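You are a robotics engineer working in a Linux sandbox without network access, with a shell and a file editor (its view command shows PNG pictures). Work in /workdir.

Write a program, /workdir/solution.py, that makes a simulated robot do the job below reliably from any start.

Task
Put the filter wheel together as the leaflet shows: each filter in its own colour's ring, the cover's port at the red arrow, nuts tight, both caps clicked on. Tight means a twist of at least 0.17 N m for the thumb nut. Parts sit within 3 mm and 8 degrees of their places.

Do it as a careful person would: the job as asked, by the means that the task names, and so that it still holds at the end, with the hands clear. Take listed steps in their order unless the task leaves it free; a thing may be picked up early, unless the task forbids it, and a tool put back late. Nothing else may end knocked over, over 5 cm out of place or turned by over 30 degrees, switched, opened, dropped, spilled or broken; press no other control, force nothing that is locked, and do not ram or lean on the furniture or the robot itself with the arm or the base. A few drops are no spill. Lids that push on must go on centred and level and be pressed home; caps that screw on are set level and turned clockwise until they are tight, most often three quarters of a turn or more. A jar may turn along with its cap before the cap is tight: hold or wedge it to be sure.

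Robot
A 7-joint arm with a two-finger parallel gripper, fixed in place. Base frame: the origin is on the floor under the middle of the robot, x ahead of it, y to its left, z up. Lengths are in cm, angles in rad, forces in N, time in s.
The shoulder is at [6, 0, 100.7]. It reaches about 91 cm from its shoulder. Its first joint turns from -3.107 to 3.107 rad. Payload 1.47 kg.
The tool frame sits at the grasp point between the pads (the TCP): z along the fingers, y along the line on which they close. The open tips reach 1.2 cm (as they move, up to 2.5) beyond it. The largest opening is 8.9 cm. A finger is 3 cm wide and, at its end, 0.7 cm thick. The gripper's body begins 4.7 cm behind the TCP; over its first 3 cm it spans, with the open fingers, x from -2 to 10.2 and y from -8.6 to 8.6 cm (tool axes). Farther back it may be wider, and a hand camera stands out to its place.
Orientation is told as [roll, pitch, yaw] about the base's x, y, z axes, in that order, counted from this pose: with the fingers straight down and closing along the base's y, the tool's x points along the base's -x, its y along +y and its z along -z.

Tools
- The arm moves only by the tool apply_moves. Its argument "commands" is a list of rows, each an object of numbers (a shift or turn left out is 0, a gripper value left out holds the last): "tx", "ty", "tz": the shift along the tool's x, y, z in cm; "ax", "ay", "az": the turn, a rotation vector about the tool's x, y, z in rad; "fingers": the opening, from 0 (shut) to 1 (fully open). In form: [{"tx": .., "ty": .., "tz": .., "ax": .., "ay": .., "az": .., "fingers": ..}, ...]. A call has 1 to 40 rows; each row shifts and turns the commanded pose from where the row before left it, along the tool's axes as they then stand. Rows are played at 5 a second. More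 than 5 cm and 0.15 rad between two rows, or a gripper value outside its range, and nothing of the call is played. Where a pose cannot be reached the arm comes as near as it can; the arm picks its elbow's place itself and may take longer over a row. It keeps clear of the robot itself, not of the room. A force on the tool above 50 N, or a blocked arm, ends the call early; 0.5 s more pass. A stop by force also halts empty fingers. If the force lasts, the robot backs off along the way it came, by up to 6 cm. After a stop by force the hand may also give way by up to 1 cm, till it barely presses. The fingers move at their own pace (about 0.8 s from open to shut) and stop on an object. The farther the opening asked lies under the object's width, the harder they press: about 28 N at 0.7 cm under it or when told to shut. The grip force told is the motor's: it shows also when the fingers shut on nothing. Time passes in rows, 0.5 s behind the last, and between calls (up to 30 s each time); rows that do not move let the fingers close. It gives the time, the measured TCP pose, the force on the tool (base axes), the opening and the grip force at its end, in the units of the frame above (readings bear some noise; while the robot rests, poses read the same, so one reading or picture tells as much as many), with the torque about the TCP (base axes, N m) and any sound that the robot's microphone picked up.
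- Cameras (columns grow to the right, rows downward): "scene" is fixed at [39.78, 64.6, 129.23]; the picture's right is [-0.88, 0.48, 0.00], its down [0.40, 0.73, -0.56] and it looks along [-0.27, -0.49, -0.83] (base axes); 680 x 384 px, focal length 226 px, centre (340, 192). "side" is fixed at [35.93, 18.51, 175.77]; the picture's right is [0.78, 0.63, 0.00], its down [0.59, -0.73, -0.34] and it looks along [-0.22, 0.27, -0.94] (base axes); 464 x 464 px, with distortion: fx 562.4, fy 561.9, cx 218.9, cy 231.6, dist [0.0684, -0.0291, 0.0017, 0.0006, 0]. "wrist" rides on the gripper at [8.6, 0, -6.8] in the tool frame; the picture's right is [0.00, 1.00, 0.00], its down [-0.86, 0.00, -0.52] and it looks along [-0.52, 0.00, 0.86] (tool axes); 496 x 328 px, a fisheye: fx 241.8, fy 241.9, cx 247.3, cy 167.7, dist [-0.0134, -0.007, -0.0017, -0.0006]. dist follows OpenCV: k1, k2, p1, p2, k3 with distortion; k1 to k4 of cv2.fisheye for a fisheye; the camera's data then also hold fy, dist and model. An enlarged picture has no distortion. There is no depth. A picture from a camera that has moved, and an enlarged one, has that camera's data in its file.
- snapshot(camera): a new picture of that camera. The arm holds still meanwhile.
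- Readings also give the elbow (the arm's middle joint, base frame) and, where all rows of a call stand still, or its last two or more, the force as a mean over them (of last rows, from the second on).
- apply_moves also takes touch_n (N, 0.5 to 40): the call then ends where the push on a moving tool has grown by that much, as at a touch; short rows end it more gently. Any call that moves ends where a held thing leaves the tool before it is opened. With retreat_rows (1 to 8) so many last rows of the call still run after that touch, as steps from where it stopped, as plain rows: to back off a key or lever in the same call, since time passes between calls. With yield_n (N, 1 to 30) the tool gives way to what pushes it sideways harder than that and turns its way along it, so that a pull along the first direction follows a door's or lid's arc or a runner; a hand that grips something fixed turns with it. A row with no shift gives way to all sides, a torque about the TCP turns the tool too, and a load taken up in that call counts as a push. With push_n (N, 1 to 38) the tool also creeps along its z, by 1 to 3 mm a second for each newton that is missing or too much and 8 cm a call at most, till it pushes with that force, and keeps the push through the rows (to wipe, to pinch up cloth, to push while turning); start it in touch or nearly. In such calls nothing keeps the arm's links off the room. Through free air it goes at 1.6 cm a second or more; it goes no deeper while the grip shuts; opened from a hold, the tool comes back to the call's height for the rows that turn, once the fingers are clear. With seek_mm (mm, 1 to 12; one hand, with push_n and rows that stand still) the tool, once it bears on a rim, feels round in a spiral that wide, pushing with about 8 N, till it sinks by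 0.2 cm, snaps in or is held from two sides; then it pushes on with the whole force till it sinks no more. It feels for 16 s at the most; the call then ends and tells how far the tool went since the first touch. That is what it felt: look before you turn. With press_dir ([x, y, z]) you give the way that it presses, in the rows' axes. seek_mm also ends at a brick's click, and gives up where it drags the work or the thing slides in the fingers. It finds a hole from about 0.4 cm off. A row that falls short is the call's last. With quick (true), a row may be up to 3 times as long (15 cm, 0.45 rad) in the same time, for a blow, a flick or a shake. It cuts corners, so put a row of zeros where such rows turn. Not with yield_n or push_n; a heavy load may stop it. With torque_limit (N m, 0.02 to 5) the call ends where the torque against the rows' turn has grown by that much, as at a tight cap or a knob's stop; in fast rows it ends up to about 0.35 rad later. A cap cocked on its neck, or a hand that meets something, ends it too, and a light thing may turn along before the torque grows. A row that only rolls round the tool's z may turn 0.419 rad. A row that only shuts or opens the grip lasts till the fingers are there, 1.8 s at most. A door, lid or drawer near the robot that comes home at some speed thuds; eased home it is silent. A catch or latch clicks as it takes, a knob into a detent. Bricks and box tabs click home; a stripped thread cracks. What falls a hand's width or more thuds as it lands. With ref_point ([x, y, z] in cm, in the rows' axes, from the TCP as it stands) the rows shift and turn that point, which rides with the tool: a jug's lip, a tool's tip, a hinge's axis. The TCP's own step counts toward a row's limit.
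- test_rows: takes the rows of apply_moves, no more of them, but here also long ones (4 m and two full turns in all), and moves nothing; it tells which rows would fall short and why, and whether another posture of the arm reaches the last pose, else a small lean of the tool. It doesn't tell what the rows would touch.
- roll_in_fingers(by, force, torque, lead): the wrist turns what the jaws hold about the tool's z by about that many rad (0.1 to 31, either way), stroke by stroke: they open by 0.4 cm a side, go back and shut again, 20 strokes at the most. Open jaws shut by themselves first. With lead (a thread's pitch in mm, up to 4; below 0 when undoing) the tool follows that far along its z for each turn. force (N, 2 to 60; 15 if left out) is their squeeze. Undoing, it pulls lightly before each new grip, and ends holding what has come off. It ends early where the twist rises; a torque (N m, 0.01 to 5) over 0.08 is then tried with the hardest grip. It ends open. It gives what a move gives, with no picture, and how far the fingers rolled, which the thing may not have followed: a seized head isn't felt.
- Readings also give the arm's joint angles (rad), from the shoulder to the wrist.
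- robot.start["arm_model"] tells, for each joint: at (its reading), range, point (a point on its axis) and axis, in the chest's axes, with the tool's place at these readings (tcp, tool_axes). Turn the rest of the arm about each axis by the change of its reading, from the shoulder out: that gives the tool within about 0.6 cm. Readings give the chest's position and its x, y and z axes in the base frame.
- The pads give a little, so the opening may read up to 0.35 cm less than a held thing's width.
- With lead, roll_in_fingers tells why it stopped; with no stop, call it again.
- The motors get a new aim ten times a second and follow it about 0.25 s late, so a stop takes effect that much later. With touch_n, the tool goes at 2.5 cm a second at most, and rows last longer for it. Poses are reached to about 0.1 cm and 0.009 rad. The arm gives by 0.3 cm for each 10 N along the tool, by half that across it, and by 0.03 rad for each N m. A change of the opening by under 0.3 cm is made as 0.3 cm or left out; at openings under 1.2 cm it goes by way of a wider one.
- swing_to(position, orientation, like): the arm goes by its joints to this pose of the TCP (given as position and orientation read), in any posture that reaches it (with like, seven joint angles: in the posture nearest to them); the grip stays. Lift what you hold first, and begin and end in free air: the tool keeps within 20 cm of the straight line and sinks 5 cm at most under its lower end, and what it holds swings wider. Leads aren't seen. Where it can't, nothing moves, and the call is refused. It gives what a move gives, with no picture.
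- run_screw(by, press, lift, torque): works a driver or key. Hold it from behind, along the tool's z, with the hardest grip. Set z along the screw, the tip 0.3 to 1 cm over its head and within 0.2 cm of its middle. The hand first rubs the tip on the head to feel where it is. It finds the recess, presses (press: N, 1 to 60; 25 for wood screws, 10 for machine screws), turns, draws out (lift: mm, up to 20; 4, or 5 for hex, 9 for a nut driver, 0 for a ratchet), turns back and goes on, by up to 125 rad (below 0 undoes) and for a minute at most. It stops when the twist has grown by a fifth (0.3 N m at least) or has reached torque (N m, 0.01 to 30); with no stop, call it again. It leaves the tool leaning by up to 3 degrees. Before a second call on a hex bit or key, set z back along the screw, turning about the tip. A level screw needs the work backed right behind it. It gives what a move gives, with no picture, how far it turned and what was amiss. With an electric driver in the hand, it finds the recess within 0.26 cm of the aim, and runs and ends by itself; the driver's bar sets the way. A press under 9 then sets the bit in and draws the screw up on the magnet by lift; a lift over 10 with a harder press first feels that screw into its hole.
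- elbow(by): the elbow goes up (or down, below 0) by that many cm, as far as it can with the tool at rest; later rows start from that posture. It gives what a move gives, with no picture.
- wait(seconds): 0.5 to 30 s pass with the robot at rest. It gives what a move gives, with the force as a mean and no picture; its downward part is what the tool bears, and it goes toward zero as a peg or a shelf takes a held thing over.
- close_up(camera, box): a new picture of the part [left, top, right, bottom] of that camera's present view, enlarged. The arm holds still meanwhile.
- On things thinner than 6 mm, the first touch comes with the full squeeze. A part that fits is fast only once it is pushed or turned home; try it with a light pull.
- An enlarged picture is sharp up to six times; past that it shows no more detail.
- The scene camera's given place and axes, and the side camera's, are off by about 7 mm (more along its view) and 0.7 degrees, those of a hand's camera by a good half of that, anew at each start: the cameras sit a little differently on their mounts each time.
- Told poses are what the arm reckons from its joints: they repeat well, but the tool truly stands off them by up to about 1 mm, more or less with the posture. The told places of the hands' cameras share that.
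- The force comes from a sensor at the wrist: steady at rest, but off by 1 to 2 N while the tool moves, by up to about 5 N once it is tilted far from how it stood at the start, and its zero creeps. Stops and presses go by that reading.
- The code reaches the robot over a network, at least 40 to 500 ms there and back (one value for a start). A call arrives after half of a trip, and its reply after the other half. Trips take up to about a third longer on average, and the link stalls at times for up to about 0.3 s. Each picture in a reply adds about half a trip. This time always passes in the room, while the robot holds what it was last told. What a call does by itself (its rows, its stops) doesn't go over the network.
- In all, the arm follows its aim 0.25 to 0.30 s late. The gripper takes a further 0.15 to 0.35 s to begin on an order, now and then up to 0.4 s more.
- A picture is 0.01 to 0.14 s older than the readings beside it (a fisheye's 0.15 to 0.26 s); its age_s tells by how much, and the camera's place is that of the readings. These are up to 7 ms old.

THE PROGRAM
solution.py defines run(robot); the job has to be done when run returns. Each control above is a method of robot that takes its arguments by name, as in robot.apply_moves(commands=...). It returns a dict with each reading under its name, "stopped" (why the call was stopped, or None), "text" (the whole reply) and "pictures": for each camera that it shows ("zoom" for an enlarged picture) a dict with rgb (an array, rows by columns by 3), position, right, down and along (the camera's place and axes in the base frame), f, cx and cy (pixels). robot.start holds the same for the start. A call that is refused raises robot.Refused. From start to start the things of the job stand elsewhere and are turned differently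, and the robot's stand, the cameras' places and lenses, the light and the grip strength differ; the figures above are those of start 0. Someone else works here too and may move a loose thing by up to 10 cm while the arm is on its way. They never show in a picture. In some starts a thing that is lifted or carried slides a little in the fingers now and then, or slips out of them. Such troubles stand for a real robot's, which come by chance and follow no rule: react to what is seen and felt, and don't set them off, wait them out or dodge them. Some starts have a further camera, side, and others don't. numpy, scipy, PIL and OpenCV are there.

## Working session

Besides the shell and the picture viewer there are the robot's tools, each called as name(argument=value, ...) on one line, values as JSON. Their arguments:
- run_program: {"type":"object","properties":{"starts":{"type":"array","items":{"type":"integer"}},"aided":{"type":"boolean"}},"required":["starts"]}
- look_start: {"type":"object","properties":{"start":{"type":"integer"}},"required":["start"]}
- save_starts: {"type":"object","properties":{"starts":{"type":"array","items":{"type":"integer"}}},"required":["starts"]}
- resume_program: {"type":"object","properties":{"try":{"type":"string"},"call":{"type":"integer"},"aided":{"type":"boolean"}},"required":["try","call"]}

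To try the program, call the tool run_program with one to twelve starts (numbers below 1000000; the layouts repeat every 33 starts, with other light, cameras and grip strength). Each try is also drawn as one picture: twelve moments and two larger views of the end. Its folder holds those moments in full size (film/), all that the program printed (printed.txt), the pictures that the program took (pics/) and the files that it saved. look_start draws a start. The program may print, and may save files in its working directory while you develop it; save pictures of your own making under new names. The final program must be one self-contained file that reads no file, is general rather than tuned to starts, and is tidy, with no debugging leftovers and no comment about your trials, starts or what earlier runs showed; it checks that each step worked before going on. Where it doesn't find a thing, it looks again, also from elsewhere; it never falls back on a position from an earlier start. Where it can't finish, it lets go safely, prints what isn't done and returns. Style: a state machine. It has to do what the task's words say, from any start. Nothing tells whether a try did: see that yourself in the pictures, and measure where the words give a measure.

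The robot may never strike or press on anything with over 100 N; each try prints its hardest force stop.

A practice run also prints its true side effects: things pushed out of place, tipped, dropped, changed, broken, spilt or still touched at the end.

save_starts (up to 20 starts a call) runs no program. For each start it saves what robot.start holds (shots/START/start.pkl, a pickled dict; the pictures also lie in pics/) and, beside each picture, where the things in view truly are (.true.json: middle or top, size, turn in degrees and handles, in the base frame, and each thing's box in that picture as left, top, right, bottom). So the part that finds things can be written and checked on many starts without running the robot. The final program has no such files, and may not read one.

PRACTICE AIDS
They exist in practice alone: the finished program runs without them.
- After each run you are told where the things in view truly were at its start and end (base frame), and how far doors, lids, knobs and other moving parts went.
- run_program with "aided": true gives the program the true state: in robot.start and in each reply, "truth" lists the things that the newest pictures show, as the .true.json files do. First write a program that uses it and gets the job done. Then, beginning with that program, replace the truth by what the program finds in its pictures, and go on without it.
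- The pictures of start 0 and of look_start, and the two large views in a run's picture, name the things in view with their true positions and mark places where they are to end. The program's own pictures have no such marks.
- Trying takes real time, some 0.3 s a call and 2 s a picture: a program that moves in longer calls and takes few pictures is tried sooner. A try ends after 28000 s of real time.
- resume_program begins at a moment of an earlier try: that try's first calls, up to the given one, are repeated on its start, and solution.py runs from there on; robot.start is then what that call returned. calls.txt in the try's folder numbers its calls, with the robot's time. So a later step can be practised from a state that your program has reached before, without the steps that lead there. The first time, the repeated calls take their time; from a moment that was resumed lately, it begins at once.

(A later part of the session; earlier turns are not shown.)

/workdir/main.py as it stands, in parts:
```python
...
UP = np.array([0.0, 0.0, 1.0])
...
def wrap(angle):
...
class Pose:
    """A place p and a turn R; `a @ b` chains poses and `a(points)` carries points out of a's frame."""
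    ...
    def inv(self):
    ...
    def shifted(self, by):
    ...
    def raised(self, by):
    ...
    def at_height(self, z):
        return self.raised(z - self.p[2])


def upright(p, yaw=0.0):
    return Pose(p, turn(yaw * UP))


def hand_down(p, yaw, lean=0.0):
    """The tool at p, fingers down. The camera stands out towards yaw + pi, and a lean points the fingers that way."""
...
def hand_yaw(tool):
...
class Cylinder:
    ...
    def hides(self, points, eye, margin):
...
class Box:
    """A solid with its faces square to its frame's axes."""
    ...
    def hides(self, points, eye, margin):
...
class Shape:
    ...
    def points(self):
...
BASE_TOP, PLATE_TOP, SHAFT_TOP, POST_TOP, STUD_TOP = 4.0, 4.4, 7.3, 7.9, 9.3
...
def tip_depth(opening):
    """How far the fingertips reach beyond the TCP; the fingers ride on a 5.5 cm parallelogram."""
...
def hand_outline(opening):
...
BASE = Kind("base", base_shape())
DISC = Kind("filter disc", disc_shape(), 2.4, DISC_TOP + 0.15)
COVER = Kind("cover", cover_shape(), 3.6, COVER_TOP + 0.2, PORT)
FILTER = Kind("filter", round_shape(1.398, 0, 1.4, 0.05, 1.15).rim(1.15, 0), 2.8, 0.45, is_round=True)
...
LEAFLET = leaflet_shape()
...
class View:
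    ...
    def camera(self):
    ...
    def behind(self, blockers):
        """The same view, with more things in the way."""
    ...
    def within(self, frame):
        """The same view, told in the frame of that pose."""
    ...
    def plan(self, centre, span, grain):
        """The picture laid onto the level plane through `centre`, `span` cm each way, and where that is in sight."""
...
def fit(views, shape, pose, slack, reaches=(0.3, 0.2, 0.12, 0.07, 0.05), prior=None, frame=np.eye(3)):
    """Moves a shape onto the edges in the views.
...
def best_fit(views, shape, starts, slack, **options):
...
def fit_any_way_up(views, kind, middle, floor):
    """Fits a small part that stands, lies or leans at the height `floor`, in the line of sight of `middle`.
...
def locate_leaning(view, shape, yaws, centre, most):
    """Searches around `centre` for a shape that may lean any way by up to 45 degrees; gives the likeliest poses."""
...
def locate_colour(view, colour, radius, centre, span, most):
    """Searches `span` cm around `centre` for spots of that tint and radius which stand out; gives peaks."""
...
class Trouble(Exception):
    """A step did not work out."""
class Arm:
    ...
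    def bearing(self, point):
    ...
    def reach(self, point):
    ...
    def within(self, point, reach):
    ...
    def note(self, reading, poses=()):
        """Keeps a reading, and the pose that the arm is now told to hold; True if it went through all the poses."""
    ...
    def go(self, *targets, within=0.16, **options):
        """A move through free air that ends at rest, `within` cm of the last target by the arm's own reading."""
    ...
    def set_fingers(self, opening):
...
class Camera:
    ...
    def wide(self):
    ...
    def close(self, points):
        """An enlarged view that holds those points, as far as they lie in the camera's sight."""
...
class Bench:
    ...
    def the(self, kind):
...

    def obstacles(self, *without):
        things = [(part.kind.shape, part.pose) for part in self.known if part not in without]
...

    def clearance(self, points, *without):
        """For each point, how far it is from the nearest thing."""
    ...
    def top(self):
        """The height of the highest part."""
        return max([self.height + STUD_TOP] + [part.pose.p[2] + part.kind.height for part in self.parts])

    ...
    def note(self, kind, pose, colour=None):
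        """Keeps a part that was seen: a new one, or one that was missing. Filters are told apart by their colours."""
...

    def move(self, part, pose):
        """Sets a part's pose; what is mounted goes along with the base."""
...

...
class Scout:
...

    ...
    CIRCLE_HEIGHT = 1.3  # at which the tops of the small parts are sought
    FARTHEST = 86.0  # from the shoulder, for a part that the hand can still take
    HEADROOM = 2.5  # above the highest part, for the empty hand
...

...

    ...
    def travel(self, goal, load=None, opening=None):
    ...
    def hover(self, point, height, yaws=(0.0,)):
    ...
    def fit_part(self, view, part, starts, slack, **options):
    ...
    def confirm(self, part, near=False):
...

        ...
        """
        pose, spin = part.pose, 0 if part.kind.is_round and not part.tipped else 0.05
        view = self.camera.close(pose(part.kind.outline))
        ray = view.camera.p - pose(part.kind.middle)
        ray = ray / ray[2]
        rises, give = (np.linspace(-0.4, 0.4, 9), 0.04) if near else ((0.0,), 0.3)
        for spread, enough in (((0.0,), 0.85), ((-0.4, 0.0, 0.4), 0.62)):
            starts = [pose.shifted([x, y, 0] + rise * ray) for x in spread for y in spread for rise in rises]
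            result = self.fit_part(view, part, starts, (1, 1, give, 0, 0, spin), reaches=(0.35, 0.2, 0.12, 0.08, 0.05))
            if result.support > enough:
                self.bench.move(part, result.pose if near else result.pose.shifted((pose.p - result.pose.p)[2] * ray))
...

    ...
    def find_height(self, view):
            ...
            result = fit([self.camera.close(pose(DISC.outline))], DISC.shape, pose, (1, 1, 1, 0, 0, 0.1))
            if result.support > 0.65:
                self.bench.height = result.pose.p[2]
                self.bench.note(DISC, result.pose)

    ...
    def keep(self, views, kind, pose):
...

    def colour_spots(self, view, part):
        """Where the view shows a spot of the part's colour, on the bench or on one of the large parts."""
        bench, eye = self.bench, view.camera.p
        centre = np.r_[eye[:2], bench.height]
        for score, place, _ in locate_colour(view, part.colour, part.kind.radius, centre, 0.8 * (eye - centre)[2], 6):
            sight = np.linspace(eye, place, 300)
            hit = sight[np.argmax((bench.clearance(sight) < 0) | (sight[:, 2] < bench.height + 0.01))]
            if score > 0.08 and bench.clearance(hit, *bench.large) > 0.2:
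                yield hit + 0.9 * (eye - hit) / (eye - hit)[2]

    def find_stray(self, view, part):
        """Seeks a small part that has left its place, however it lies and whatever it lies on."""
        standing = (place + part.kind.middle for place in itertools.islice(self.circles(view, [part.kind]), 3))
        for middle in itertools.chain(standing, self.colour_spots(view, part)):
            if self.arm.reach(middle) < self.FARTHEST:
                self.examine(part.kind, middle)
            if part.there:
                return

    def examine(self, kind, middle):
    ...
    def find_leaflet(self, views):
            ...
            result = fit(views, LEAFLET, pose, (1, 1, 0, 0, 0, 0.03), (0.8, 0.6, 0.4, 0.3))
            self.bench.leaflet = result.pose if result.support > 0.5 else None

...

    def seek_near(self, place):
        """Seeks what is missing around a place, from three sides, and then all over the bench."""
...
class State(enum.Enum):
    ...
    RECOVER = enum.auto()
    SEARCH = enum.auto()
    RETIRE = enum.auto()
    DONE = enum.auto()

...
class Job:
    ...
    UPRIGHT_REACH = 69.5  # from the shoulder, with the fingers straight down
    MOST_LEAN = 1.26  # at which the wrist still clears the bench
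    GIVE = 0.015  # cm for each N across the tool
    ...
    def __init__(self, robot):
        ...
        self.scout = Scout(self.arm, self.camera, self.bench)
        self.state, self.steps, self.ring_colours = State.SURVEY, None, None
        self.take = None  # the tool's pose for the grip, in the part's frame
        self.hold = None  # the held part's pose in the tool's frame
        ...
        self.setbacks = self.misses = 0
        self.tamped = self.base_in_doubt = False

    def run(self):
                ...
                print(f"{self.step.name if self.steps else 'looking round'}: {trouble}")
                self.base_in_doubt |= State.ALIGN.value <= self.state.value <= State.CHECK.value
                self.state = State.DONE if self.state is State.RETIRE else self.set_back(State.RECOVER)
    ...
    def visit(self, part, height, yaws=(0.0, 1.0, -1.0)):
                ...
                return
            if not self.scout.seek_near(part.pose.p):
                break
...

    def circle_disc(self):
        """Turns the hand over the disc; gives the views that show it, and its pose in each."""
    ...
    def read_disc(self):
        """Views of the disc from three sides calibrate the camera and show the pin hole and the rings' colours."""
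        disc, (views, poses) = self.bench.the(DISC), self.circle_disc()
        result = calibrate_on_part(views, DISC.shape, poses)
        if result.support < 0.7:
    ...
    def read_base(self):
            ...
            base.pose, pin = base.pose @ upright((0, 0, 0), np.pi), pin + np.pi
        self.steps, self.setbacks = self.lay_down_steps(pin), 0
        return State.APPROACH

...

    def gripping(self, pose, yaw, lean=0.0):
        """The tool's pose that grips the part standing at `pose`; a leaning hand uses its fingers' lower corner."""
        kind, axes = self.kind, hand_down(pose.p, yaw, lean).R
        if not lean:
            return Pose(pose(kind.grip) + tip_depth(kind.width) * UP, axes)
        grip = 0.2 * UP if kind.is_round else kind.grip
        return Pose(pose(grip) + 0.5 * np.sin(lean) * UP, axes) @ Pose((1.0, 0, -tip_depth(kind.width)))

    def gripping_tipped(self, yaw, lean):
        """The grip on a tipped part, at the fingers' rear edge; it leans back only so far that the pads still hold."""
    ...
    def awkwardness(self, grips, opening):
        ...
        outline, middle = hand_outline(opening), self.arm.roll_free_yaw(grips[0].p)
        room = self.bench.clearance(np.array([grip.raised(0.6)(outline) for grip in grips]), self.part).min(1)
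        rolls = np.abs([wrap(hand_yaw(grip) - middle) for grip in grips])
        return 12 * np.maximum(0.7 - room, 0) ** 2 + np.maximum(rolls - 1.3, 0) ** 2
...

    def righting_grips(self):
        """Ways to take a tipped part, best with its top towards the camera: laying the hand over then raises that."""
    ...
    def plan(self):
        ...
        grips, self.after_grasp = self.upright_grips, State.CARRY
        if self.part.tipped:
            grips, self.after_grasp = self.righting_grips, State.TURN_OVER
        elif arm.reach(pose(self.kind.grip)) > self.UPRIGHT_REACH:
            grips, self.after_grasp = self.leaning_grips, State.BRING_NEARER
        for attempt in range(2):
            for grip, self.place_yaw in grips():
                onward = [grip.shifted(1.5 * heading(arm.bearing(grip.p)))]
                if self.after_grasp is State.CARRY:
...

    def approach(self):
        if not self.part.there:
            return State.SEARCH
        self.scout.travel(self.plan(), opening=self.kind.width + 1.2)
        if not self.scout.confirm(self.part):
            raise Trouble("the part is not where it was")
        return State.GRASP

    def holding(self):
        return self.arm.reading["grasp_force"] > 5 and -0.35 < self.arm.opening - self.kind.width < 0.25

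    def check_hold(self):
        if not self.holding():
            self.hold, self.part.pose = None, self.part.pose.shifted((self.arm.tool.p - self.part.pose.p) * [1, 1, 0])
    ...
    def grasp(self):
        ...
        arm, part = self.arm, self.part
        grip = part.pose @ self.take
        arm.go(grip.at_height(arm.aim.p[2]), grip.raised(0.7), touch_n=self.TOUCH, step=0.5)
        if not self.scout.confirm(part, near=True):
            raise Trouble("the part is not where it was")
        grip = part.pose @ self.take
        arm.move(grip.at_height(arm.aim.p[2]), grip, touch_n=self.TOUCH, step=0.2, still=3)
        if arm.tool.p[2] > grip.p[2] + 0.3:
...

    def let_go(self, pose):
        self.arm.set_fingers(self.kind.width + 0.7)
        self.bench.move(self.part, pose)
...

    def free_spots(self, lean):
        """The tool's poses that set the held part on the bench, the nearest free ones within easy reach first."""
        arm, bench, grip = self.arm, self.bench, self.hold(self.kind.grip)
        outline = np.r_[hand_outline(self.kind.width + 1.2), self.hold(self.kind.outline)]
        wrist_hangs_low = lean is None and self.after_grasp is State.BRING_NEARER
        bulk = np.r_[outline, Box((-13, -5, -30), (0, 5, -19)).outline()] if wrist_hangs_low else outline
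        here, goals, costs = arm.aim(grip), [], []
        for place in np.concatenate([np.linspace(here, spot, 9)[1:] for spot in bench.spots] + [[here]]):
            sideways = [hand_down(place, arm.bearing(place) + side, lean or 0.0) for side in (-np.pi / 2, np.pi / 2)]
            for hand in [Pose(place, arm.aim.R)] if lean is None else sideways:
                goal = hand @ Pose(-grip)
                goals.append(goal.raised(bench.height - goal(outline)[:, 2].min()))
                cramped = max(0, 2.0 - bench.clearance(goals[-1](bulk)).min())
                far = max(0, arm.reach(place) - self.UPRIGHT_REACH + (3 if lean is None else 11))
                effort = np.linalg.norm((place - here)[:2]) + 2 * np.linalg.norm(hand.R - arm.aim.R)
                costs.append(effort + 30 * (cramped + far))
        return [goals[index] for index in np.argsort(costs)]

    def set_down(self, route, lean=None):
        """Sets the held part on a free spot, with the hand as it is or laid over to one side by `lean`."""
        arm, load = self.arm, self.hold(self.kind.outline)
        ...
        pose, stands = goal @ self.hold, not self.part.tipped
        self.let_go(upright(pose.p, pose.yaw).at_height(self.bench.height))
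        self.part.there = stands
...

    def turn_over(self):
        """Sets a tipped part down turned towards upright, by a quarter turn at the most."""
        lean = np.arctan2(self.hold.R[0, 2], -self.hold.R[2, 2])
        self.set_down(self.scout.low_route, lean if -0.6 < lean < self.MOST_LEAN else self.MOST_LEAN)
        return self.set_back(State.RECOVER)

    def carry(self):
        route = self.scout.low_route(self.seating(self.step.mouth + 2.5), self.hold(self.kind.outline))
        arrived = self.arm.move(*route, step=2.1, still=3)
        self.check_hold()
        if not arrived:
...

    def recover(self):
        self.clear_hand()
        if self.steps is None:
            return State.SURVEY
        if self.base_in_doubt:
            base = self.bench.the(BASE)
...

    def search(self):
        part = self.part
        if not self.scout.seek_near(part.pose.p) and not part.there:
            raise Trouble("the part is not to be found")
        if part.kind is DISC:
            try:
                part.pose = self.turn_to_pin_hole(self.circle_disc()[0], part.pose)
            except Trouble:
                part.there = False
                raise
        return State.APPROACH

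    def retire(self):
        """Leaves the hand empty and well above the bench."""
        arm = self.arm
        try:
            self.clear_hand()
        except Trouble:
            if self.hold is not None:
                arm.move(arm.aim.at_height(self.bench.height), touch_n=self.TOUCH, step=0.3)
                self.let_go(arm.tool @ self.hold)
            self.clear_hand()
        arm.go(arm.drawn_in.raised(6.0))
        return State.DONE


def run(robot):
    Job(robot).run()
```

```bash
cd /workdir; python3 - <<'E'
exec(open('/workdir/w/ed.py').read())
# ---- bench
sub('50','''    def obstacles(self, *without):''','''    def askew(self, part):
        """Whether a small part is tipped over, or a large one does not lie flat on the bench."""
        return part.tipped or not part.kind.is_round and (part.pose.tilt > 0.03 or part.pose.p[2] > self.height + 1)

    def obstacles(self, *without):''')
sub('50','''        return max([self.height + STUD_TOP] + [part.pose.p[2] + part.kind.height for part in self.parts])''',
'''        return max([self.height + STUD_TOP] + [part.pose(part.kind.outline)[:, 2].max() for part in self.parts])''')
sub('50','''    def move(self, part, pose):''','''    def note_leaflet(self, pose, eye):
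        """Keeps the leaflet's pose, and forgets what were only its drawings of small parts."""
        self.leaflet = pose
        real = ~LEAFLET.hides(pose.inv(self.spots), pose.inv(eye), 0.0) | [part in self.large for part in self.parts]
        self.parts, self.spots = (list(itertools.compress(items, real)) for items in (self.parts, self.spots))

    def move(self, part, pose):''')
sub('50','''            self.bench.leaflet = result.pose if result.support > 0.5 else None''',
'''            if result.support > 0.5:
                self.bench.note_leaflet(result.pose, views[-1].camera.p)''')
sub('50','''        pose, spin = part.pose, 0 if part.kind.is_round and not part.tipped else 0.05
''','''        pose, spin = part.pose, 0 if part.kind.is_round and not part.tipped else 0.05
        lean = 0.03 * self.bench.askew(part)
''')
sub('50','''            result = self.fit_part(view, part, starts, (1, 1, give, 0, 0, spin), reaches=(0.35, 0.2, 0.12, 0.08, 0.05))
''','''            slack = (1, 1, give, lean, lean, spin)
            result = self.fit_part(view, part, starts, slack, reaches=(0.35, 0.2, 0.12, 0.08, 0.05))
''')
sub('50','''(((0.0,), 0.85), ((-0.4, 0.0, 0.4), 0.62))''','''(((0.0,), 0.85), ((-0.4, 0.0, 0.4), 0.55 if part.tipped else 0.62))''')
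sub('50','''                if result.support > 0.65:
                    return self.bench.note(kind, result.pose.at_height(centre[2]))
''','''                if result.support > 0.65 and abs(result.pose.p[2] - centre[2]) < 1.0:
                    return self.bench.note(kind, result.pose.at_height(centre[2]))

    def find_leaning(self, view, part):
        """Seeks the disc or the cover round about where it fell, whatever it leans or lies on."""
        kind, centre = part.kind, np.r_[part.pose.p[:2], self.bench.height + 4.0]
        yaws = np.radians(np.arange(0, 60 if kind is DISC else 360, 12))
        starts = locate_leaning(view.behind(self.bench.obstacles()), kind.shape, yaws, centre, 16)
        rough = self.fit_part(view, part, starts, (1, 1, 2, 0.15, 0.15, 0.15), reaches=(0.8, 0.5, 0.3, 0.2))
        if rough.support > 0.5:
            view = self.camera.close(rough.pose(kind.outline))
            result = self.fit_part(view, part, [rough.pose], [1] * 3 + [0.05] * 3)
            if result.support > 0.75:
                self.bench.move(part, result.pose)
''')
method('50','colour_spots','''
    def colour_spots(self, view, part):
        """Where the view shows a spot of the part's colour: its middle, and the height of what it lies on."""
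        bench, eye = self.bench, view.camera.p
        centre = np.r_[eye[:2], bench.height]
        for score, place, _ in locate_colour(view, part.colour, part.kind.radius, centre, 0.8 * (eye - centre)[2], 14):
            sight = np.linspace(eye, place, 300)
            hit = sight[np.argmax((bench.clearance(sight) < 0) | (sight[:, 2] < bench.height + 0.01))]
            if score > 0.08 and bench.clearance(hit, *bench.large) > 0.2:
                yield hit + 0.9 * (eye - hit) / (eye - hit)[2], hit[2]
''')
method('50','find_stray','''
    def find_stray(self, view, part):
        """Seeks a small part that has left its place, however it lies and whatever it lies on."""
        circles = [(place + part.kind.middle, place[2]) for place in self.circles(view, [part.kind])]
        spots = sorted(self.colour_spots(view, part), key=lambda spot: np.linalg.norm((spot[0] - part.pose.p)[:2]))
        for middle, floor in circles[:2] + spots[:5]:
            if not part.there and self.NEAREST < self.arm.reach(middle) < self.FARTHEST:
                self.examine(part.kind, middle, floor)
''')
sub('50','''    FARTHEST = 86.0  # from the shoulder, for a part that the hand can still take''','''    NEAREST, FARTHEST = 28.0, 86.0  # from the shoulder, for a part that the hand can still take''')
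method('50','examine','''
    def examine(self, kind, middle, floor):
        """Looks closely at what may be a part of that kind, and then from two sides, and keeps it if it is one."""
        def look():
            return self.camera.close(middle + Box([-1] * 3, [1] * 3).outline() * (kind.radius + 0.8))

        result, views = fit_any_way_up([look().behind(self.bench.obstacles())], kind, middle, floor), []
        if result.support < 0.5:
            return
        middle = result.pose(kind.middle)
        for yaw in (0.9, -0.9):
            self.hover(middle, 0.0, (yaw, 0.0))
            views.append(look().behind(self.bench.obstacles()))
        result = fit_any_way_up(views, kind, middle, result.pose(kind.outline)[:, 2].min())
        pose, middle = result.pose, result.pose(kind.middle)
        if kind is FILTER and pose.tilt > np.pi / 2:  # its two ends are alike
            pose = pose @ kind.end_for_end
        if result.support > 0.62 and result.count > 80 and self.bench.clearance(middle, *self.bench.large) > 0.3:
            self.keep(views, kind, pose if pose.tilt > 0.15 else Pose(middle - kind.middle))
''')
method('50','seek_near','''
    def seek(self, part):
        """Seeks a missing part around its last place, from three sides, and then all over the bench."""
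        for yaw in (0.0, 1.6, -1.6):
            self.hover(np.r_[part.pose.p[:2], self.bench.height], 26.0, (yaw, 0.0))
            view = self.camera.wide()
            self.take_stock([view])
            if not part.there and part.kind in (DISC, COVER):
                self.find_leaning(view, part)
            if part.there:
                return True
        self.survey()
        return part.there
''')
# ---- job
sub('60','''            if not self.scout.seek_near(part.pose.p):''','''            if not self.scout.seek(part):''')
method('60','circle_disc','''
    def circle(self, part):
        """Turns the hand over the disc or the cover; gives the views that show it, and its pose in each."""
        self.visit(part, 0.0)
        middle, views, poses = hand_yaw(self.arm.aim), [], []
        starts = [part.pose.shifted([x, y, 0]) for x, y in itertools.product((-0.7, -0.35, 0, 0.35, 0.7), repeat=2)]
        for yaw in (-1.7, 0.0, 1.7):
            self.scout.travel(hand_down(self.arm.within(part.pose.p, 64.0), middle + yaw))
            view = self.camera.close(part.pose(part.kind.outline)).behind(self.bench.obstacles(part))
            result = best_fit([view], part.kind.shape, starts, (1, 1, 1, 0.02, 0.02, 0.1), reaches=(0.35, 0.2, 0.1))
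            if result.support > 0.6:
                views.append(view)
                poses.append(result.pose)
        if len(views) < 2:
            raise Trouble(f"the {part.kind.name} is not where it was")
        return views, poses
''')
sub('60','''        disc, (views, poses) = self.bench.the(DISC), self.circle_disc()
''','''        disc = self.bench.the(DISC)
        views, poses = self.circle(disc)
''')
sub('60','''        self.steps, self.setbacks = self.lay_down_steps(pin), 0
''','''        self.all_steps = self.lay_down_steps(pin)
        self.steps, self.setbacks = list(self.all_steps), 0
''')
sub('60','''        self.state, self.steps, self.ring_colours = State.SURVEY, None, None
''','''        self.state, self.ring_colours = State.SURVEY, None
        self.all_steps = self.steps = None  # the latter holds those that are still to do
''')
sub('60','self.tamped = self.base_in_doubt = False','self.tamped = self.assembly_in_doubt = False')
sub('60','self.base_in_doubt |= State.ALIGN.value','self.assembly_in_doubt |= State.CARRY.value')
sub('60','''    SEARCH = enum.auto()
''','''    SEARCH = enum.auto()
    REVIEW = enum.auto()
''')
method('60','gripping','''
    def gripping(self, pose, yaw, lean=0.0):
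        """The tool's pose that grips the part standing at `pose`; a leaning hand uses its fingers' lower corner."""
        kind, yaw = self.kind, yaw - pose.yaw
        if not lean:
            return pose @ hand_down(kind.grip + tip_depth(kind.width) * UP, yaw)
        grip = 0.2 * UP if kind.is_round else kind.grip
        return pose @ hand_down(grip + 0.5 * np.sin(lean) * UP, yaw, lean) @ Pose((1.0, 0, -tip_depth(kind.width)))
''')
sub('60','''        room = self.bench.clearance(np.array([grip.raised(0.6)(outline) for grip in grips]), self.part).min(1)
''','''        points = np.array([grip.raised(0.6)(outline) for grip in grips])
        room = np.minimum(self.bench.clearance(points, self.part), points[..., 2] - self.bench.height).min(1)
''')
method('60','righting_grips','''
    def righting(self, hold):
        """The hand's lean at which a part held that way comes nearest to upright, and the tilt that is left."""
        level, ends = np.arctan2(hold.R[0, 2], -hold.R[2, 2]), 2 if self.kind is FILTER else 1
        leans = np.clip([level - np.pi, level, level + np.pi], self.LEAST_LEAN, self.MOST_LEAN)
        tilts = np.abs(wrap(ends * (leans - level))) / ends
        return leans[tilts.argmin()], tilts.min()

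    def righting_grips(self):
        """Ways to take a tipped part, best with its top towards the camera: laying the hand over then raises that."""
        pose = self.part.pose
        turns = np.radians(np.arange(0, 360, 15 if np.sin(pose.tilt) < 0.14 else 180))
        yaws = np.arctan2(-pose.R[1, 2], -pose.R[0, 2]) + turns
        grips = [self.gripping_tipped(yaw, lean) for lean in (self.LEAST_LEAN, 0.0, 0.3, 0.6) for yaw in yaws]
        costs = self.awkwardness(grips, self.kind.width + 1.2)
        costs += [4 * self.righting(grip.inv @ pose)[1] for grip in grips]
        return [(grips[index], None) for index in np.argsort(costs)[:16:1 + len(turns) // 12]]
''')
sub('60','''    MOST_LEAN = 1.26  # at which the wrist still clears the bench''','''    LEAST_LEAN, MOST_LEAN = -0.3, 1.26  # at which the camera and the wrist still clear the bench''')
sub('60','''        if self.part.tipped:
            grips, self.after_grasp = self.righting_grips, State.TURN_OVER
        elif arm.reach(pose(self.kind.grip)) > self.UPRIGHT_REACH:
            grips, self.after_grasp = self.leaning_grips, State.BRING_NEARER
''','''        if arm.reach(pose(self.kind.grip)) > self.UPRIGHT_REACH:
            grips, self.after_grasp = self.leaning_grips, State.BRING_NEARER
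        if self.bench.askew(self.part):
            grips, self.after_grasp = self.righting_grips if self.kind.is_round else grips, State.TURN_OVER
''')
method('60','approach','''
    def approach(self):
        part = self.part
        may_hide_it = not part.kind.is_round and (not part.there or self.bench.askew(part))
        if part.mounted or self.assembly_in_doubt and not may_hide_it:
            return State.REVIEW
        if not part.there:
            return State.SEARCH
        self.scout.travel(self.plan(), opening=self.kind.width + 1.2)
        if not self.scout.confirm(part):
            raise Trouble("the part is not where it was")
        return State.GRASP
''')
sub('60','''        grip = part.pose @ self.take
        arm.go(grip.at_height(arm.aim.p[2]), grip.raised(0.7), touch_n=self.TOUCH, step=0.5)
''','''        grip, out = part.pose @ self.take, UP if self.kind.is_round else part.pose.R[:, 2]
        arm.go(grip.level_with(arm.aim, out), grip.shifted(0.7 * out), touch_n=self.TOUCH, step=0.5)
''')
sub('60','''        arm.move(grip.at_height(arm.aim.p[2]), grip, touch_n=self.TOUCH, step=0.2, still=3)''','''        arm.move(grip.level_with(arm.aim, out), grip, touch_n=self.TOUCH, step=0.2, still=3)''')
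sub('10','''        return self.raised(z - self.p[2])
''','''        return self.raised(z - self.p[2])

    def level_with(self, other, axis):
        """This pose, shifted along the axis as far as the other one lies that way."""
        return self.shifted(axis * ((other.p - self.p) @ axis))
''')
sub('60','''    def let_go(self, pose):
        self.arm.set_fingers(self.kind.width + 0.7)''','''    def let_go(self, pose, gap=0.7):
        self.arm.set_fingers(self.kind.width + gap)''')
method('60','free_spots','''
    def free_spots(self, lean):
        """The tool's poses that set the held part on the bench, the nearest free ones within easy reach first."""
        arm, bench, middle = self.arm, self.bench, self.hold(self.kind.middle)
        outline = np.r_[hand_outline(self.kind.width + 1.2), self.hold(self.kind.outline)]
        wrist_hangs_low = lean is None and self.after_grasp is State.BRING_NEARER
        bulk = np.r_[outline, Box((-13, -5, -30), (0, 5, -19)).outline()] if wrist_hangs_low else outline
        here, goals, costs = arm.aim(middle), [], []
        for place in np.concatenate([np.linspace(here, spot, 9)[1:] for spot in bench.spots] + [[here]]):
            sideways = [hand_down(place, arm.bearing(place) + side, lean or 0.0) for side in (-np.pi / 2, np.pi / 2)]
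            hemmed_in = self.part.tipped * max(0, 12 - bench.clearance(np.r_[place[:2], bench.height + 6]))
            for hand in [Pose(place, arm.aim.R)] if lean is None else sideways:
                goal = hand @ Pose(-middle)
                goals.append(goal.raised(bench.height - goal(outline)[:, 2].min()))
                cramped = max(0, 2.0 - bench.clearance(goals[-1](bulk)).min())
                far = arm.reach(goal(self.hold(self.kind.grip))) - self.UPRIGHT_REACH + (3 if lean is None else 11)
                effort = np.linalg.norm((place - here)[:2]) + 2 * np.linalg.norm(hand.R - arm.aim.R)
                costs.append(effort + 3 * hemmed_in + 30 * (cramped + max(0, far)))
        return [goals[index] for index in np.argsort(costs)]
''')
sub('60','''        self.let_go(upright(pose.p, pose.yaw).at_height(self.bench.height))''','''        self.let_go(upright(pose.p, pose.yaw).at_height(self.bench.height), gap=2.0)''')
method('60','turn_over','''
    def turn_over(self):
        """Sets a part that lay askew down on the bench, turned towards upright by a quarter turn at the most."""
        if not self.kind.is_round:  # a post or the shaft may stand inside it
            lowest = (self.arm.aim @ self.hold)(self.kind.outline)[:, 2].min()
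            if not self.lift(max(0.3, self.bench.height + STUD_TOP + 0.5 - lowest)):
                raise Trouble("the part is caught on something")
        self.set_down(self.scout.low_route, self.righting(self.hold)[0])
        return self.set_back(State.RECOVER)
''')
method('60','recover','''
    def recover(self):
        self.clear_hand()
        return State.SURVEY if self.steps is None else State.APPROACH
''')
method('60','search','''
    def search(self):
        """Finds the part again; the disc or the cover is then measured from three sides, since it may lean."""
        part = self.part
        if not self.scout.seek(part):
            raise Trouble("the part is not to be found")
        if not part.kind.is_round:
            try:
                views, poses = self.circle(part)
                pose = fit(views, part.kind.shape, poses[1], [1] * 3 + [0.05] * 3, (0.15, 0.1, 0.07, 0.05)).pose
                pose = pose if pose.tilt > 0.03 else upright(pose.p, pose.yaw)
                part.pose = self.turn_to_pin_hole(views, pose) if part.kind is DISC else pose
            except Trouble:
                part.there = False
                raise
        return State.APPROACH

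    def review(self):
        """After a mishap, makes sure of the base's place, and of each filter again if the cover is to go on next."""
        base, scout = self.bench.the(BASE), self.scout
        if self.part.mounted:
            scout.hover(self.seat.p, 0.0, (0.0, 1.0, -1.0))
            self.arm.set_fingers(self.kind.width + 0.7)
            self.part.mounted, self.tamped, self.place_yaw = False, False, hand_yaw(self.arm.aim)
            return State.CHECK
        scout.hover(base.pose.p, 19.0, (0.0, 1.0, -1.0))
        if not scout.confirm(base):
            scout.seek(base)
        base.there, self.assembly_in_doubt = True, False  # if it is not made out, something lies on it
        if self.kind is COVER:
            self.steps[:0] = [step for step in self.all_steps if step.part.kind is FILTER]
        return State.APPROACH
''')
E
cat src/*.py > main.py; python3 -c "import main"; grep -n 'seek_near\|base_in_doubt\|circle_disc' main.py; awk 'length>120' main.py
```

```text
(no output)
```

```bash
cd /workdir; ls; ls w | head -100; wc -l src/*.py; ls runs | tail -30
```

```text
__pycache__
main.py
pics
runs
shots
solution.py
src
start0
w
__pycache__
a.png
b0.pkl
build.sh
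c1.py
c2.py
c3.py
c4.py
c5.py
cl.py
dev.py
dev.sh
devmain.py
devp.sh
e1.py
e2.py
e2a.log
e2a.pkl
e2b.log
e2b.pkl
e3.py
e4.py
e5.py
e6.py
ed.py
exp.py
exp_tip.py
f1.py
g_all.py
g_b2.py
g_base.py
g_disc.py
geo.py
harness.py
load.py
m0.pkl
m1.pkl
mont.py
o1.txt
o2.txt
plan028.py
prov.py
rl.py
s1.py
s2.py
s3.py
s4.py
s5.py
s6.py
s7.py
s8.py
slips.py
src_018
src_019
src_021
src_022
src_025
src_027
sum.py
sw.py
t1.py
t2.py
t3.py
t4.py
tail.py
tb.py
tr.py
tt.py
viewlog.py
z1.py
z2.py
    14 src/00_head.py
   222 src/10_geometry.py
   157 src/20_parts.py
   354 src/30_vision.py
   200 src/40_arm.py
   378 src/50_bench.py
   665 src/60_job.py
  1990 total
026_start139
026_start141
026_start143
026_start144
026_start145
026_start156
027_start172
027_start173
027_start175
027_start178
027_start179
027_start180
027_start181
027_start186
027_start187
027_start191
027_start194
027_start196
028_start0
028_start1
028_start175
028_start178
028_start186
028_start2
028_start3
028_start4
028_start5
028_start6
028_start7
028_start8
```

```bash
cd /workdir; cat src/00_head.py src/10_geometry.py src/20_parts.py
```

```text
"""Puts a filter wheel together as its leaflet shows.

The order is: the disc onto the shaft and the drive pin, the shaft cap, each filter into the ring of its colour,
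the cover with its port at the red arrow, the two thumb nuts, and the dust cap.

Things are found and measured by fitting the edges of their shapes to pictures from the hand's camera, which is
first calibrated on the fingers and on the disc. `Job` is the state machine. For each part it goes through

    APPROACH -> GRASP -> CARRY -> ALIGN -> INSERT -> CHECK -> FINISH_STEP

with PRESS for a cap and START_NUT and TIGHTEN for a nut. Trouble in any state leads to RECOVER, and a part that
is not where it was leads to SEARCH. Lengths are in cm, angles in rad and forces in N.
"""

import copy
import enum
import itertools

import cv2
import numpy as np
from scipy.optimize import linear_sum_assignment
from scipy.spatial.transform import Rotation

UP = np.array([0.0, 0.0, 1.0])
FINGERS_DOWN = np.diag([-1.0, 1.0, -1.0])


# ------------------------------------------------------------------ geometry

def turn(vector):
    return cv2.Rodrigues(np.asarray(vector, float))[0]


def turn_of(matrix):
    return Rotation.from_matrix(matrix).as_rotvec()


def unit(v):
    return v / np.maximum(np.linalg.norm(v, axis=-1, keepdims=True), 1e-12)


def wrap(angle):
    return (angle + np.pi) % (2 * np.pi) - np.pi


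def heading(angle):
    return np.stack([np.cos(angle), np.sin(angle), np.zeros_like(angle, float)], -1)


class Pose:
    """A place p and a turn R; `a @ b` chains poses and `a(points)` carries points out of a's frame."""

    def __init__(self, p=(0, 0, 0), R=None):
        self.p = np.array(p, float)
        self.R = np.eye(3) if R is None else np.array(R, float)

    def __call__(self, points):
        return np.asarray(points, float) @ self.R.T + self.p

    def __matmul__(self, other):
        return Pose(self(other.p), self.R @ other.R)

    @property
    def inv(self):
        return Pose(-self.p @ self.R, self.R.T)

    @property
    def yaw(self):
        return np.arctan2(self.R[1, 0], self.R[0, 0])

    @property
    def tilt(self):
        return np.arccos(np.clip(self.R[2, 2], -1, 1))

    def shifted(self, by):
        return Pose(self.p + by, self.R)

    def raised(self, by):
        return self.shifted(by * UP)

    def at_height(self, z):
        return self.raised(z - self.p[2])

    def level_with(self, other, axis):
        """This pose, shifted along the axis as far as the other one lies that way."""
        return self.shifted(axis * ((other.p - self.p) @ axis))


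def upright(p, yaw=0.0):
    return Pose(p, turn(yaw * UP))


def hand_down(p, yaw, lean=0.0):
    """The tool at p, fingers down. The camera stands out towards yaw + pi, and a lean points the fingers that way."""
    return Pose(p, turn(yaw * UP) @ FINGERS_DOWN @ turn([0, lean, 0]))


def hand_yaw(tool):
    return np.arctan2(-tool.R[0, 1], tool.R[1, 1])


class Cylinder:
    """An upright solid in a part's frame."""

    def __init__(self, radius, low, high, x=0.0, y=0.0):
        self.radius, self.low, self.high, self.xy = radius, low, high, np.array([x, y])

    def distance(self, points):
        side = np.linalg.norm(points[..., :2] - self.xy, axis=-1) - self.radius
        ends = np.maximum(self.low - points[..., 2], points[..., 2] - self.high)
        return np.where(np.minimum(side, ends) > 0, np.hypot(side, ends), np.maximum(side, ends))

    def hides(self, points, eye, margin):
        ray, start = eye - points, points[:, :2] - self.xy
        a, b = (np.array([[self.low - margin], [self.high + margin]]) - points[:, 2]) / (ray[:, 2] + 1e-9)
        first, last = np.clip(np.minimum(a, b), 0, 1), np.clip(np.maximum(a, b), 0, 1)
        nearest = np.clip(-(start * ray[:, :2]).sum(1) / ((ray[:, :2] ** 2).sum(1) + 1e-9), first, last)
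        return (last > first) & (np.linalg.norm(start + nearest[:, None] * ray[:, :2], axis=1) < self.radius + margin)

    def outline(self):
        ring = self.radius * heading(np.linspace(0, 2 * np.pi, 24, endpoint=False))
        return np.concatenate([ring + [*self.xy, z] for z in (self.low, self.high)])


class Box:
    """A solid with its faces square to its frame's axes."""

    def __init__(self, corner, opposite):
        self.low, self.high = np.minimum(corner, opposite), np.maximum(corner, opposite)

    def distance(self, points):
        out = np.maximum(self.low - points, points - self.high)
        return np.linalg.norm(np.maximum(out, 0), axis=-1) + np.minimum(out.max(-1), 0)

    def hides(self, points, eye, margin):
        ray = eye - points + 1e-9
        a, b = (self.low - margin - points) / ray, (self.high + margin - points) / ray
        return np.maximum(np.minimum(a, b).max(1), 0) < np.minimum(np.maximum(a, b).min(1), 1)

    def outline(self):
        steps = [np.linspace(a, b, n) for a, b, n in zip(self.low, self.high, (5, 5, 3))]
        return np.array(list(itertools.product(*steps)))


class Placed:
    """A solid at a pose."""

    def __init__(self, solid, pose):
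        self.solid, self.pose = solid, pose

    def distance(self, points):
        return self.solid.distance(self.pose.inv(points))

    def hides(self, points, eye, margin):
        return self.solid.hides(self.pose.inv(points), self.pose.inv(eye), margin)

    def outline(self):
        return self.pose(self.solid.outline())


class Shape:
    """A part as the edges that a camera sees of it, and as solids that hide things or stand in the way.

    An edge point is a row of four vectors: its place, its tangent, the step to the other edge of its chamfer
    (the light decides which of the two shows), and for the foot of a wall the direction from which it is seen.
    """

    def __init__(self, *solids):
        self.solids, self.walls, self.rows = list(solids), [], np.zeros((0, 4, 3))

    @staticmethod
    def _rows(points, tangents, chamfer=0.0, outward=0.0):
        return np.stack(np.broadcast_arrays(points, tangents, chamfer, outward), 1)

    def rim(self, radius, z, x=0.0, y=0.0, foot=False, count=None, chamfer=(0.0, 0.0)):
        """A level circle; its chamfer goes so far outwards and upwards."""
        count = count or int(np.clip(36 * radius, 16, 120))
        out = heading((np.arange(count) + 0.3) * 2 * np.pi / count)
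        rows = self._rows(radius * out + [x, y, z], np.cross(UP, out), chamfer[0] * out + chamfer[1] * UP, out * foot)
        self.rows = np.concatenate([self.rows, rows])
        return self

    def line(self, a, b, count=20):
        a, b = np.array(a, float), np.array(b, float)
        points = a + np.linspace(0, 1, count + 2)[1:-1, None] * (b - a)
        self.rows = np.concatenate([self.rows, self._rows(points, unit(b - a))])
        return self

    def wall(self, radius, low, high, x=0.0, y=0.0, count=8):
        """The two outlines of an upright cylinder."""
        self.walls.append((radius, np.linspace(low, high, count + 2)[1:-1], np.array([x, y, 0.0])))
        return self

    def __add__(self, other):
        both = Shape(*self.solids, *other.solids)
        both.walls, both.rows = self.walls + other.walls, np.concatenate([self.rows, other.rows])
        return both

    def at(self, pose):
        """The shape moved to an upright pose."""
        moved = Shape(*(Placed(solid, pose) for solid in self.solids))
        moved.walls = [(radius, heights, pose(foot)) for radius, heights, foot in self.walls]
        moved.rows = self.rows @ pose.R.T + np.outer((1, 0, 0, 0), pose.p)
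        return moved

    @property
    def points(self):
        return self.rows[:, 0]

    def edges(self, eye):
        """The rows of the edge points seen from `eye` (in the part's frame)."""
        outward, below = self.rows[:, 3], eye[2] < self.points[:, 2]
        rows = [self.rows[~outward.any(1) | below | ((unit(eye - self.points) * outward).sum(1) > 0.08)]]
        for radius, heights, foot in self.walls:
            to_eye = eye - foot
            away = np.hypot(*to_eye[:2])
            if away > radius + 0.2 * abs(to_eye[2]):
                for side in (-1, 1):
                    angle = np.arctan2(to_eye[1], to_eye[0]) + side * np.arccos(radius / away)
                    rows.append(self._rows(foot + radius * heading(angle) + heights[:, None] * UP, UP))
        rows = np.concatenate(rows)
        return rows[~self.hides(rows[:, 0], eye, -0.03)]

    def hides(self, points, eye, margin):
        hidden = np.zeros(len(points), bool)
        for solid in self.solids:
            hidden |= solid.hides(points, eye, margin)
        return hidden

    def distance(self, points):
        return np.min([solid.distance(points) for solid in self.solids], axis=0)

    def outline(self):
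        return np.concatenate([solid.outline() for solid in self.solids])


class Tent:
    """The standing leaflet: two leaves that lean together over its x axis."""

    HALF_WIDTH, HALF_DEPTH, HEIGHT = 21.0, 9.65, 26.5

    def distance(self, points):
        slope = unit(np.array([self.HEIGHT, self.HALF_DEPTH]))
        leaf = (np.abs(points[..., 1]) - self.HALF_DEPTH) * slope[0] + points[..., 2] * slope[1]
        leaf, end = np.maximum(leaf, points[..., 2] - self.HEIGHT), np.abs(points[..., 0]) - self.HALF_WIDTH
        return np.where(np.minimum(leaf, end) > 0, np.hypot(leaf, end), np.maximum(leaf, end))

    def hides(self, points, eye, margin):
        return (self.distance(points + np.linspace(0, 1, 12)[:, None, None] * (eye - points)) < margin).any(0)


# --------------------------------------------------------------------- parts
# Every part's frame has its origin in the middle of the face that it rests on.

BASE_TOP, PLATE_TOP, SHAFT_TOP, POST_TOP, STUD_TOP = 4.0, 4.4, 7.3, 7.9, 9.3
POST_X, PIN_RADIUS, RING_RADIUS = 8.5, 2.1, 4.5
DISC_TOP, HUB_TOP, POCKET_FLOOR = 0.74, 1.96, 0.22
COVER_TOP, PORT_TOP = 4.4, 6.2
PORT = np.array([0.0, -RING_RADIUS, 0.0])
SIXTHS = np.arange(6) * np.pi / 3
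RING_ANGLES = SIXTHS + np.pi / 6  # counted from the disc's pin hole


def stud_shape(x):
    return (Shape(Cylinder(0.3, POST_TOP, STUD_TOP - 0.1, x)).rim(0.2, STUD_TOP, x)
            .wall(0.3, STUD_TOP - 0.85, STUD_TOP - 0.1, x))


def shaft_shape():
    return (Shape(Cylinder(0.5, PLATE_TOP, SHAFT_TOP - 0.15)).rim(0.36, SHAFT_TOP, count=24)
            .rim(0.5, SHAFT_TOP - 0.14, count=24).wall(0.5, SHAFT_TOP - 0.85, SHAFT_TOP - 0.15))


def base_shape():
    shape = Shape(Box((-10, -8, 0), (10, 8, BASE_TOP - 0.25)))
    corners = [(10, 8), (-10, 8), (-10, -8), (10, -8)]
    for a, b in zip(corners, corners[1:] + corners[:1]):
        shape.line((*a, BASE_TOP - 0.2), (*b, BASE_TOP - 0.2), 30)
    shape.rim(2.48, PLATE_TOP, count=60).rim(1.5, BASE_TOP + 0.1, *PORT[:2])
    for x in (-POST_X, POST_X):
        post = Shape(Cylinder(0.7, BASE_TOP, POST_TOP, x)).rim(0.7, POST_TOP, x).wall(0.7, BASE_TOP, POST_TOP, x)
        shape = shape + post + stud_shape(x)
    return shape + shaft_shape().wall(0.5, PLATE_TOP, SHAFT_TOP - 0.9)


def disc_shape():
    shape = Shape(Cylinder(6.6, 0, DISC_TOP), Cylinder(1.2, DISC_TOP, HUB_TOP))
    for x, y, _ in RING_RADIUS * heading(RING_ANGLES):
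        shape.rim(1.96, DISC_TOP, x, y, count=40).rim(1.495, DISC_TOP, x, y, count=32)
    shape.rim(0.487, DISC_TOP, PIN_RADIUS).rim(0.28, DISC_TOP, PIN_RADIUS)
    return shape.rim(1.2, HUB_TOP).rim(0.535, HUB_TOP).rim(6.6, DISC_TOP, count=60)


def port_shape():
    x, y, top = *PORT[:2], PORT_TOP - 0.06
    shape = Shape(Cylinder(1.8, COVER_TOP, top, x, y)).rim(1.795, top, x, y, chamfer=(-0.06, 0.06))
    shape.rim(1.25, top, x, y, count=24, chamfer=(0.06, 0.06))
    return shape.rim(1.8, COVER_TOP + 0.02, x, y, foot=True).wall(1.8, COVER_TOP, top, x, y)


def cover_shape():
    ears = Box((-9.7, -1.17, COVER_TOP - 0.4), (9.7, 1.17, COVER_TOP))
    shape = Shape(Cylinder(7.25, 0, COVER_TOP), ears).rim(7.235, COVER_TOP)
    shape.rows = shape.rows[np.abs(shape.points[:, 1]) > 1.3]  # the ears are flush with the top
    for side in (-1, 1):
        shape.rim(0.41, COVER_TOP, side * POST_X, count=24)
        ear = [(side * x, y, COVER_TOP - 0.02) for x, y in ((7.3, -1.19), (9.68, -1.19), (9.68, 1.19), (7.3, 1.19))]
        for a, b in zip(ear, ear[1:]):
            shape.line(a, b, 8)
    return shape + port_shape()


def round_shape(radius, foot, top, chamfer, bore=None):
    shape = Shape(Cylinder(radius, foot, top - chamfer)).rim(radius, foot, foot=True, count=48).wall(radius, foot, top)
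    shape.rim(radius, top - chamfer, count=48, chamfer=(-chamfer, chamfer))
    return shape.rim(bore, top - chamfer, count=40, chamfer=(chamfer, chamfer)) if bore else shape


def nut_shape():
    collar = Shape(Cylinder(0.74, 0.05, 0.4)).rim(0.69, 0, foot=True, count=32, chamfer=(0.05, 0.05))
    return round_shape(1.19, 0.4, 1.4, 0, 0.33) + collar.rim(0.41, 0, count=32)


def cap_shape(radius, mouth, count):
    return round_shape(radius, 0, 1.2, 0.1).rim(mouth, 0, count=count, chamfer=(-0.1, 0.1))


def leaflet_shape():
    shape, (x, y, z) = Shape(Tent()), (Tent.HALF_WIDTH, Tent.HALF_DEPTH, Tent.HEIGHT)
    return shape.line((-x, -y, 0), (x, -y, 0), 40).line((-x, -y, 0), (-x, 0, z)).line((x, -y, 0), (x, 0, z))


def tip_depth(opening):
    """How far the fingertips reach beyond the TCP; the fingers ride on a 5.5 cm parallelogram."""
    return np.sqrt(5.5 ** 2 - (opening / 2 - 0.894) ** 2) - 3.004


def finger_edges(opening):
    """The fingers' outlines as the hand's camera sees them, in the tool's frame."""
    half, tip, shape = opening / 2, tip_depth(opening), Shape()
    for side in (-1, 1):
        pad = [(x, side * half, tip - z) for x, z in ((1.1, 0.244), (-1.1, 0.244), (-1.4, 0.5), (-1.4, 3.0))]
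        shape.line(pad[0], pad[1], 16).line(pad[2], pad[3], 16)
        shape.line((1.405, side * (half + 0.25), tip - 0.1), (1.405, side * (half + 0.6), tip - 0.1), 8)
        shoulder = [(1.156, side * (half + y), tip - z)
                    for y, z in ((0.85, 1.544), (1.15, 1.544), (1.244, 1.7), (1.244, 2.7))]
        shape.line(shoulder[0], shoulder[1], 8).line(shoulder[2], shoulder[3], 10)
    return shape


def hand_shape(opening):
    """The fingers as solids, in the tool's frame."""
    half, tip, solids = opening / 2, tip_depth(opening), []
    for side in (-1, 1):
        solids += [Box((-1.5, side * half, tip - 1.7), (1.5, side * (half + 0.7), tip)),
                   Box((-1.5, side * half, tip - 3.8), (1.5, side * (half + 1.3), tip - 1.6)),
                   Box((-1.9, side * half, -8), (1.9, side * (half + 3.2), tip - 3.7))]
    return Shape(*solids)


def hand_outline(opening):
    reach = max(6.0, opening / 2 + 4.2)
    body = [Box((-2, -reach, -10), (2, reach, -4.7)), Box((-4, -6, -19), (4, 6, -7.7)),
            Box((4, -2.5, -11), (11, 2.5, -4.7)), Cylinder(5.0, -30, -19)]
    return Shape(*hand_shape(opening).solids, *body).outline()


class Kind:
    """A sort of part: its shape, and the upright cylinder (width, middle) that the fingers take, down to `tips`."""

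    def __init__(self, name, shape, width=0.0, tips=0.0, middle=(0, 0, 0), is_round=False):
        self.name, self.shape, self.width, self.is_round = name, shape, width, is_round
        self.grip = np.array(middle) + tips * UP
        self.outline = shape.outline()
        self.radius = np.linalg.norm(self.outline[:, :2], axis=1).max()
        self.height = self.outline[:, 2].max()
        self.core = np.linspace(*np.sort(shape.solids[0].outline()[:, 2])[[0, -1]], 11)[:, None] * UP
        self.middle = self.core.mean(0)
        self.end_for_end = Pose(2 * self.middle, FINGERS_DOWN)


BASE = Kind("base", base_shape())
DISC = Kind("filter disc", disc_shape(), 2.4, DISC_TOP + 0.15)
COVER = Kind("cover", cover_shape(), 3.6, COVER_TOP + 0.2, PORT)
FILTER = Kind("filter", round_shape(1.398, 0, 1.4, 0.05, 1.15).rim(1.15, 0), 2.8, 0.45, is_round=True)
SHAFT_CAP = Kind("shaft cap", cap_shape(1.0, 0.62, 32), 2.0, 0.2, is_round=True)
NUT = Kind("thumb nut", nut_shape(), 2.4, 0.25, is_round=True)
DUST_CAP = Kind("dust cap", cap_shape(2.118, 1.935, 48), 4.24, 0.2, is_round=True)
LEAFLET = leaflet_shape()
KIT = {BASE: 1, DISC: 1, COVER: 1, FILTER: 6, SHAFT_CAP: 1, NUT: 2, DUST_CAP: 1}
SMALL = [kind for kind in KIT if kind.is_round]
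```

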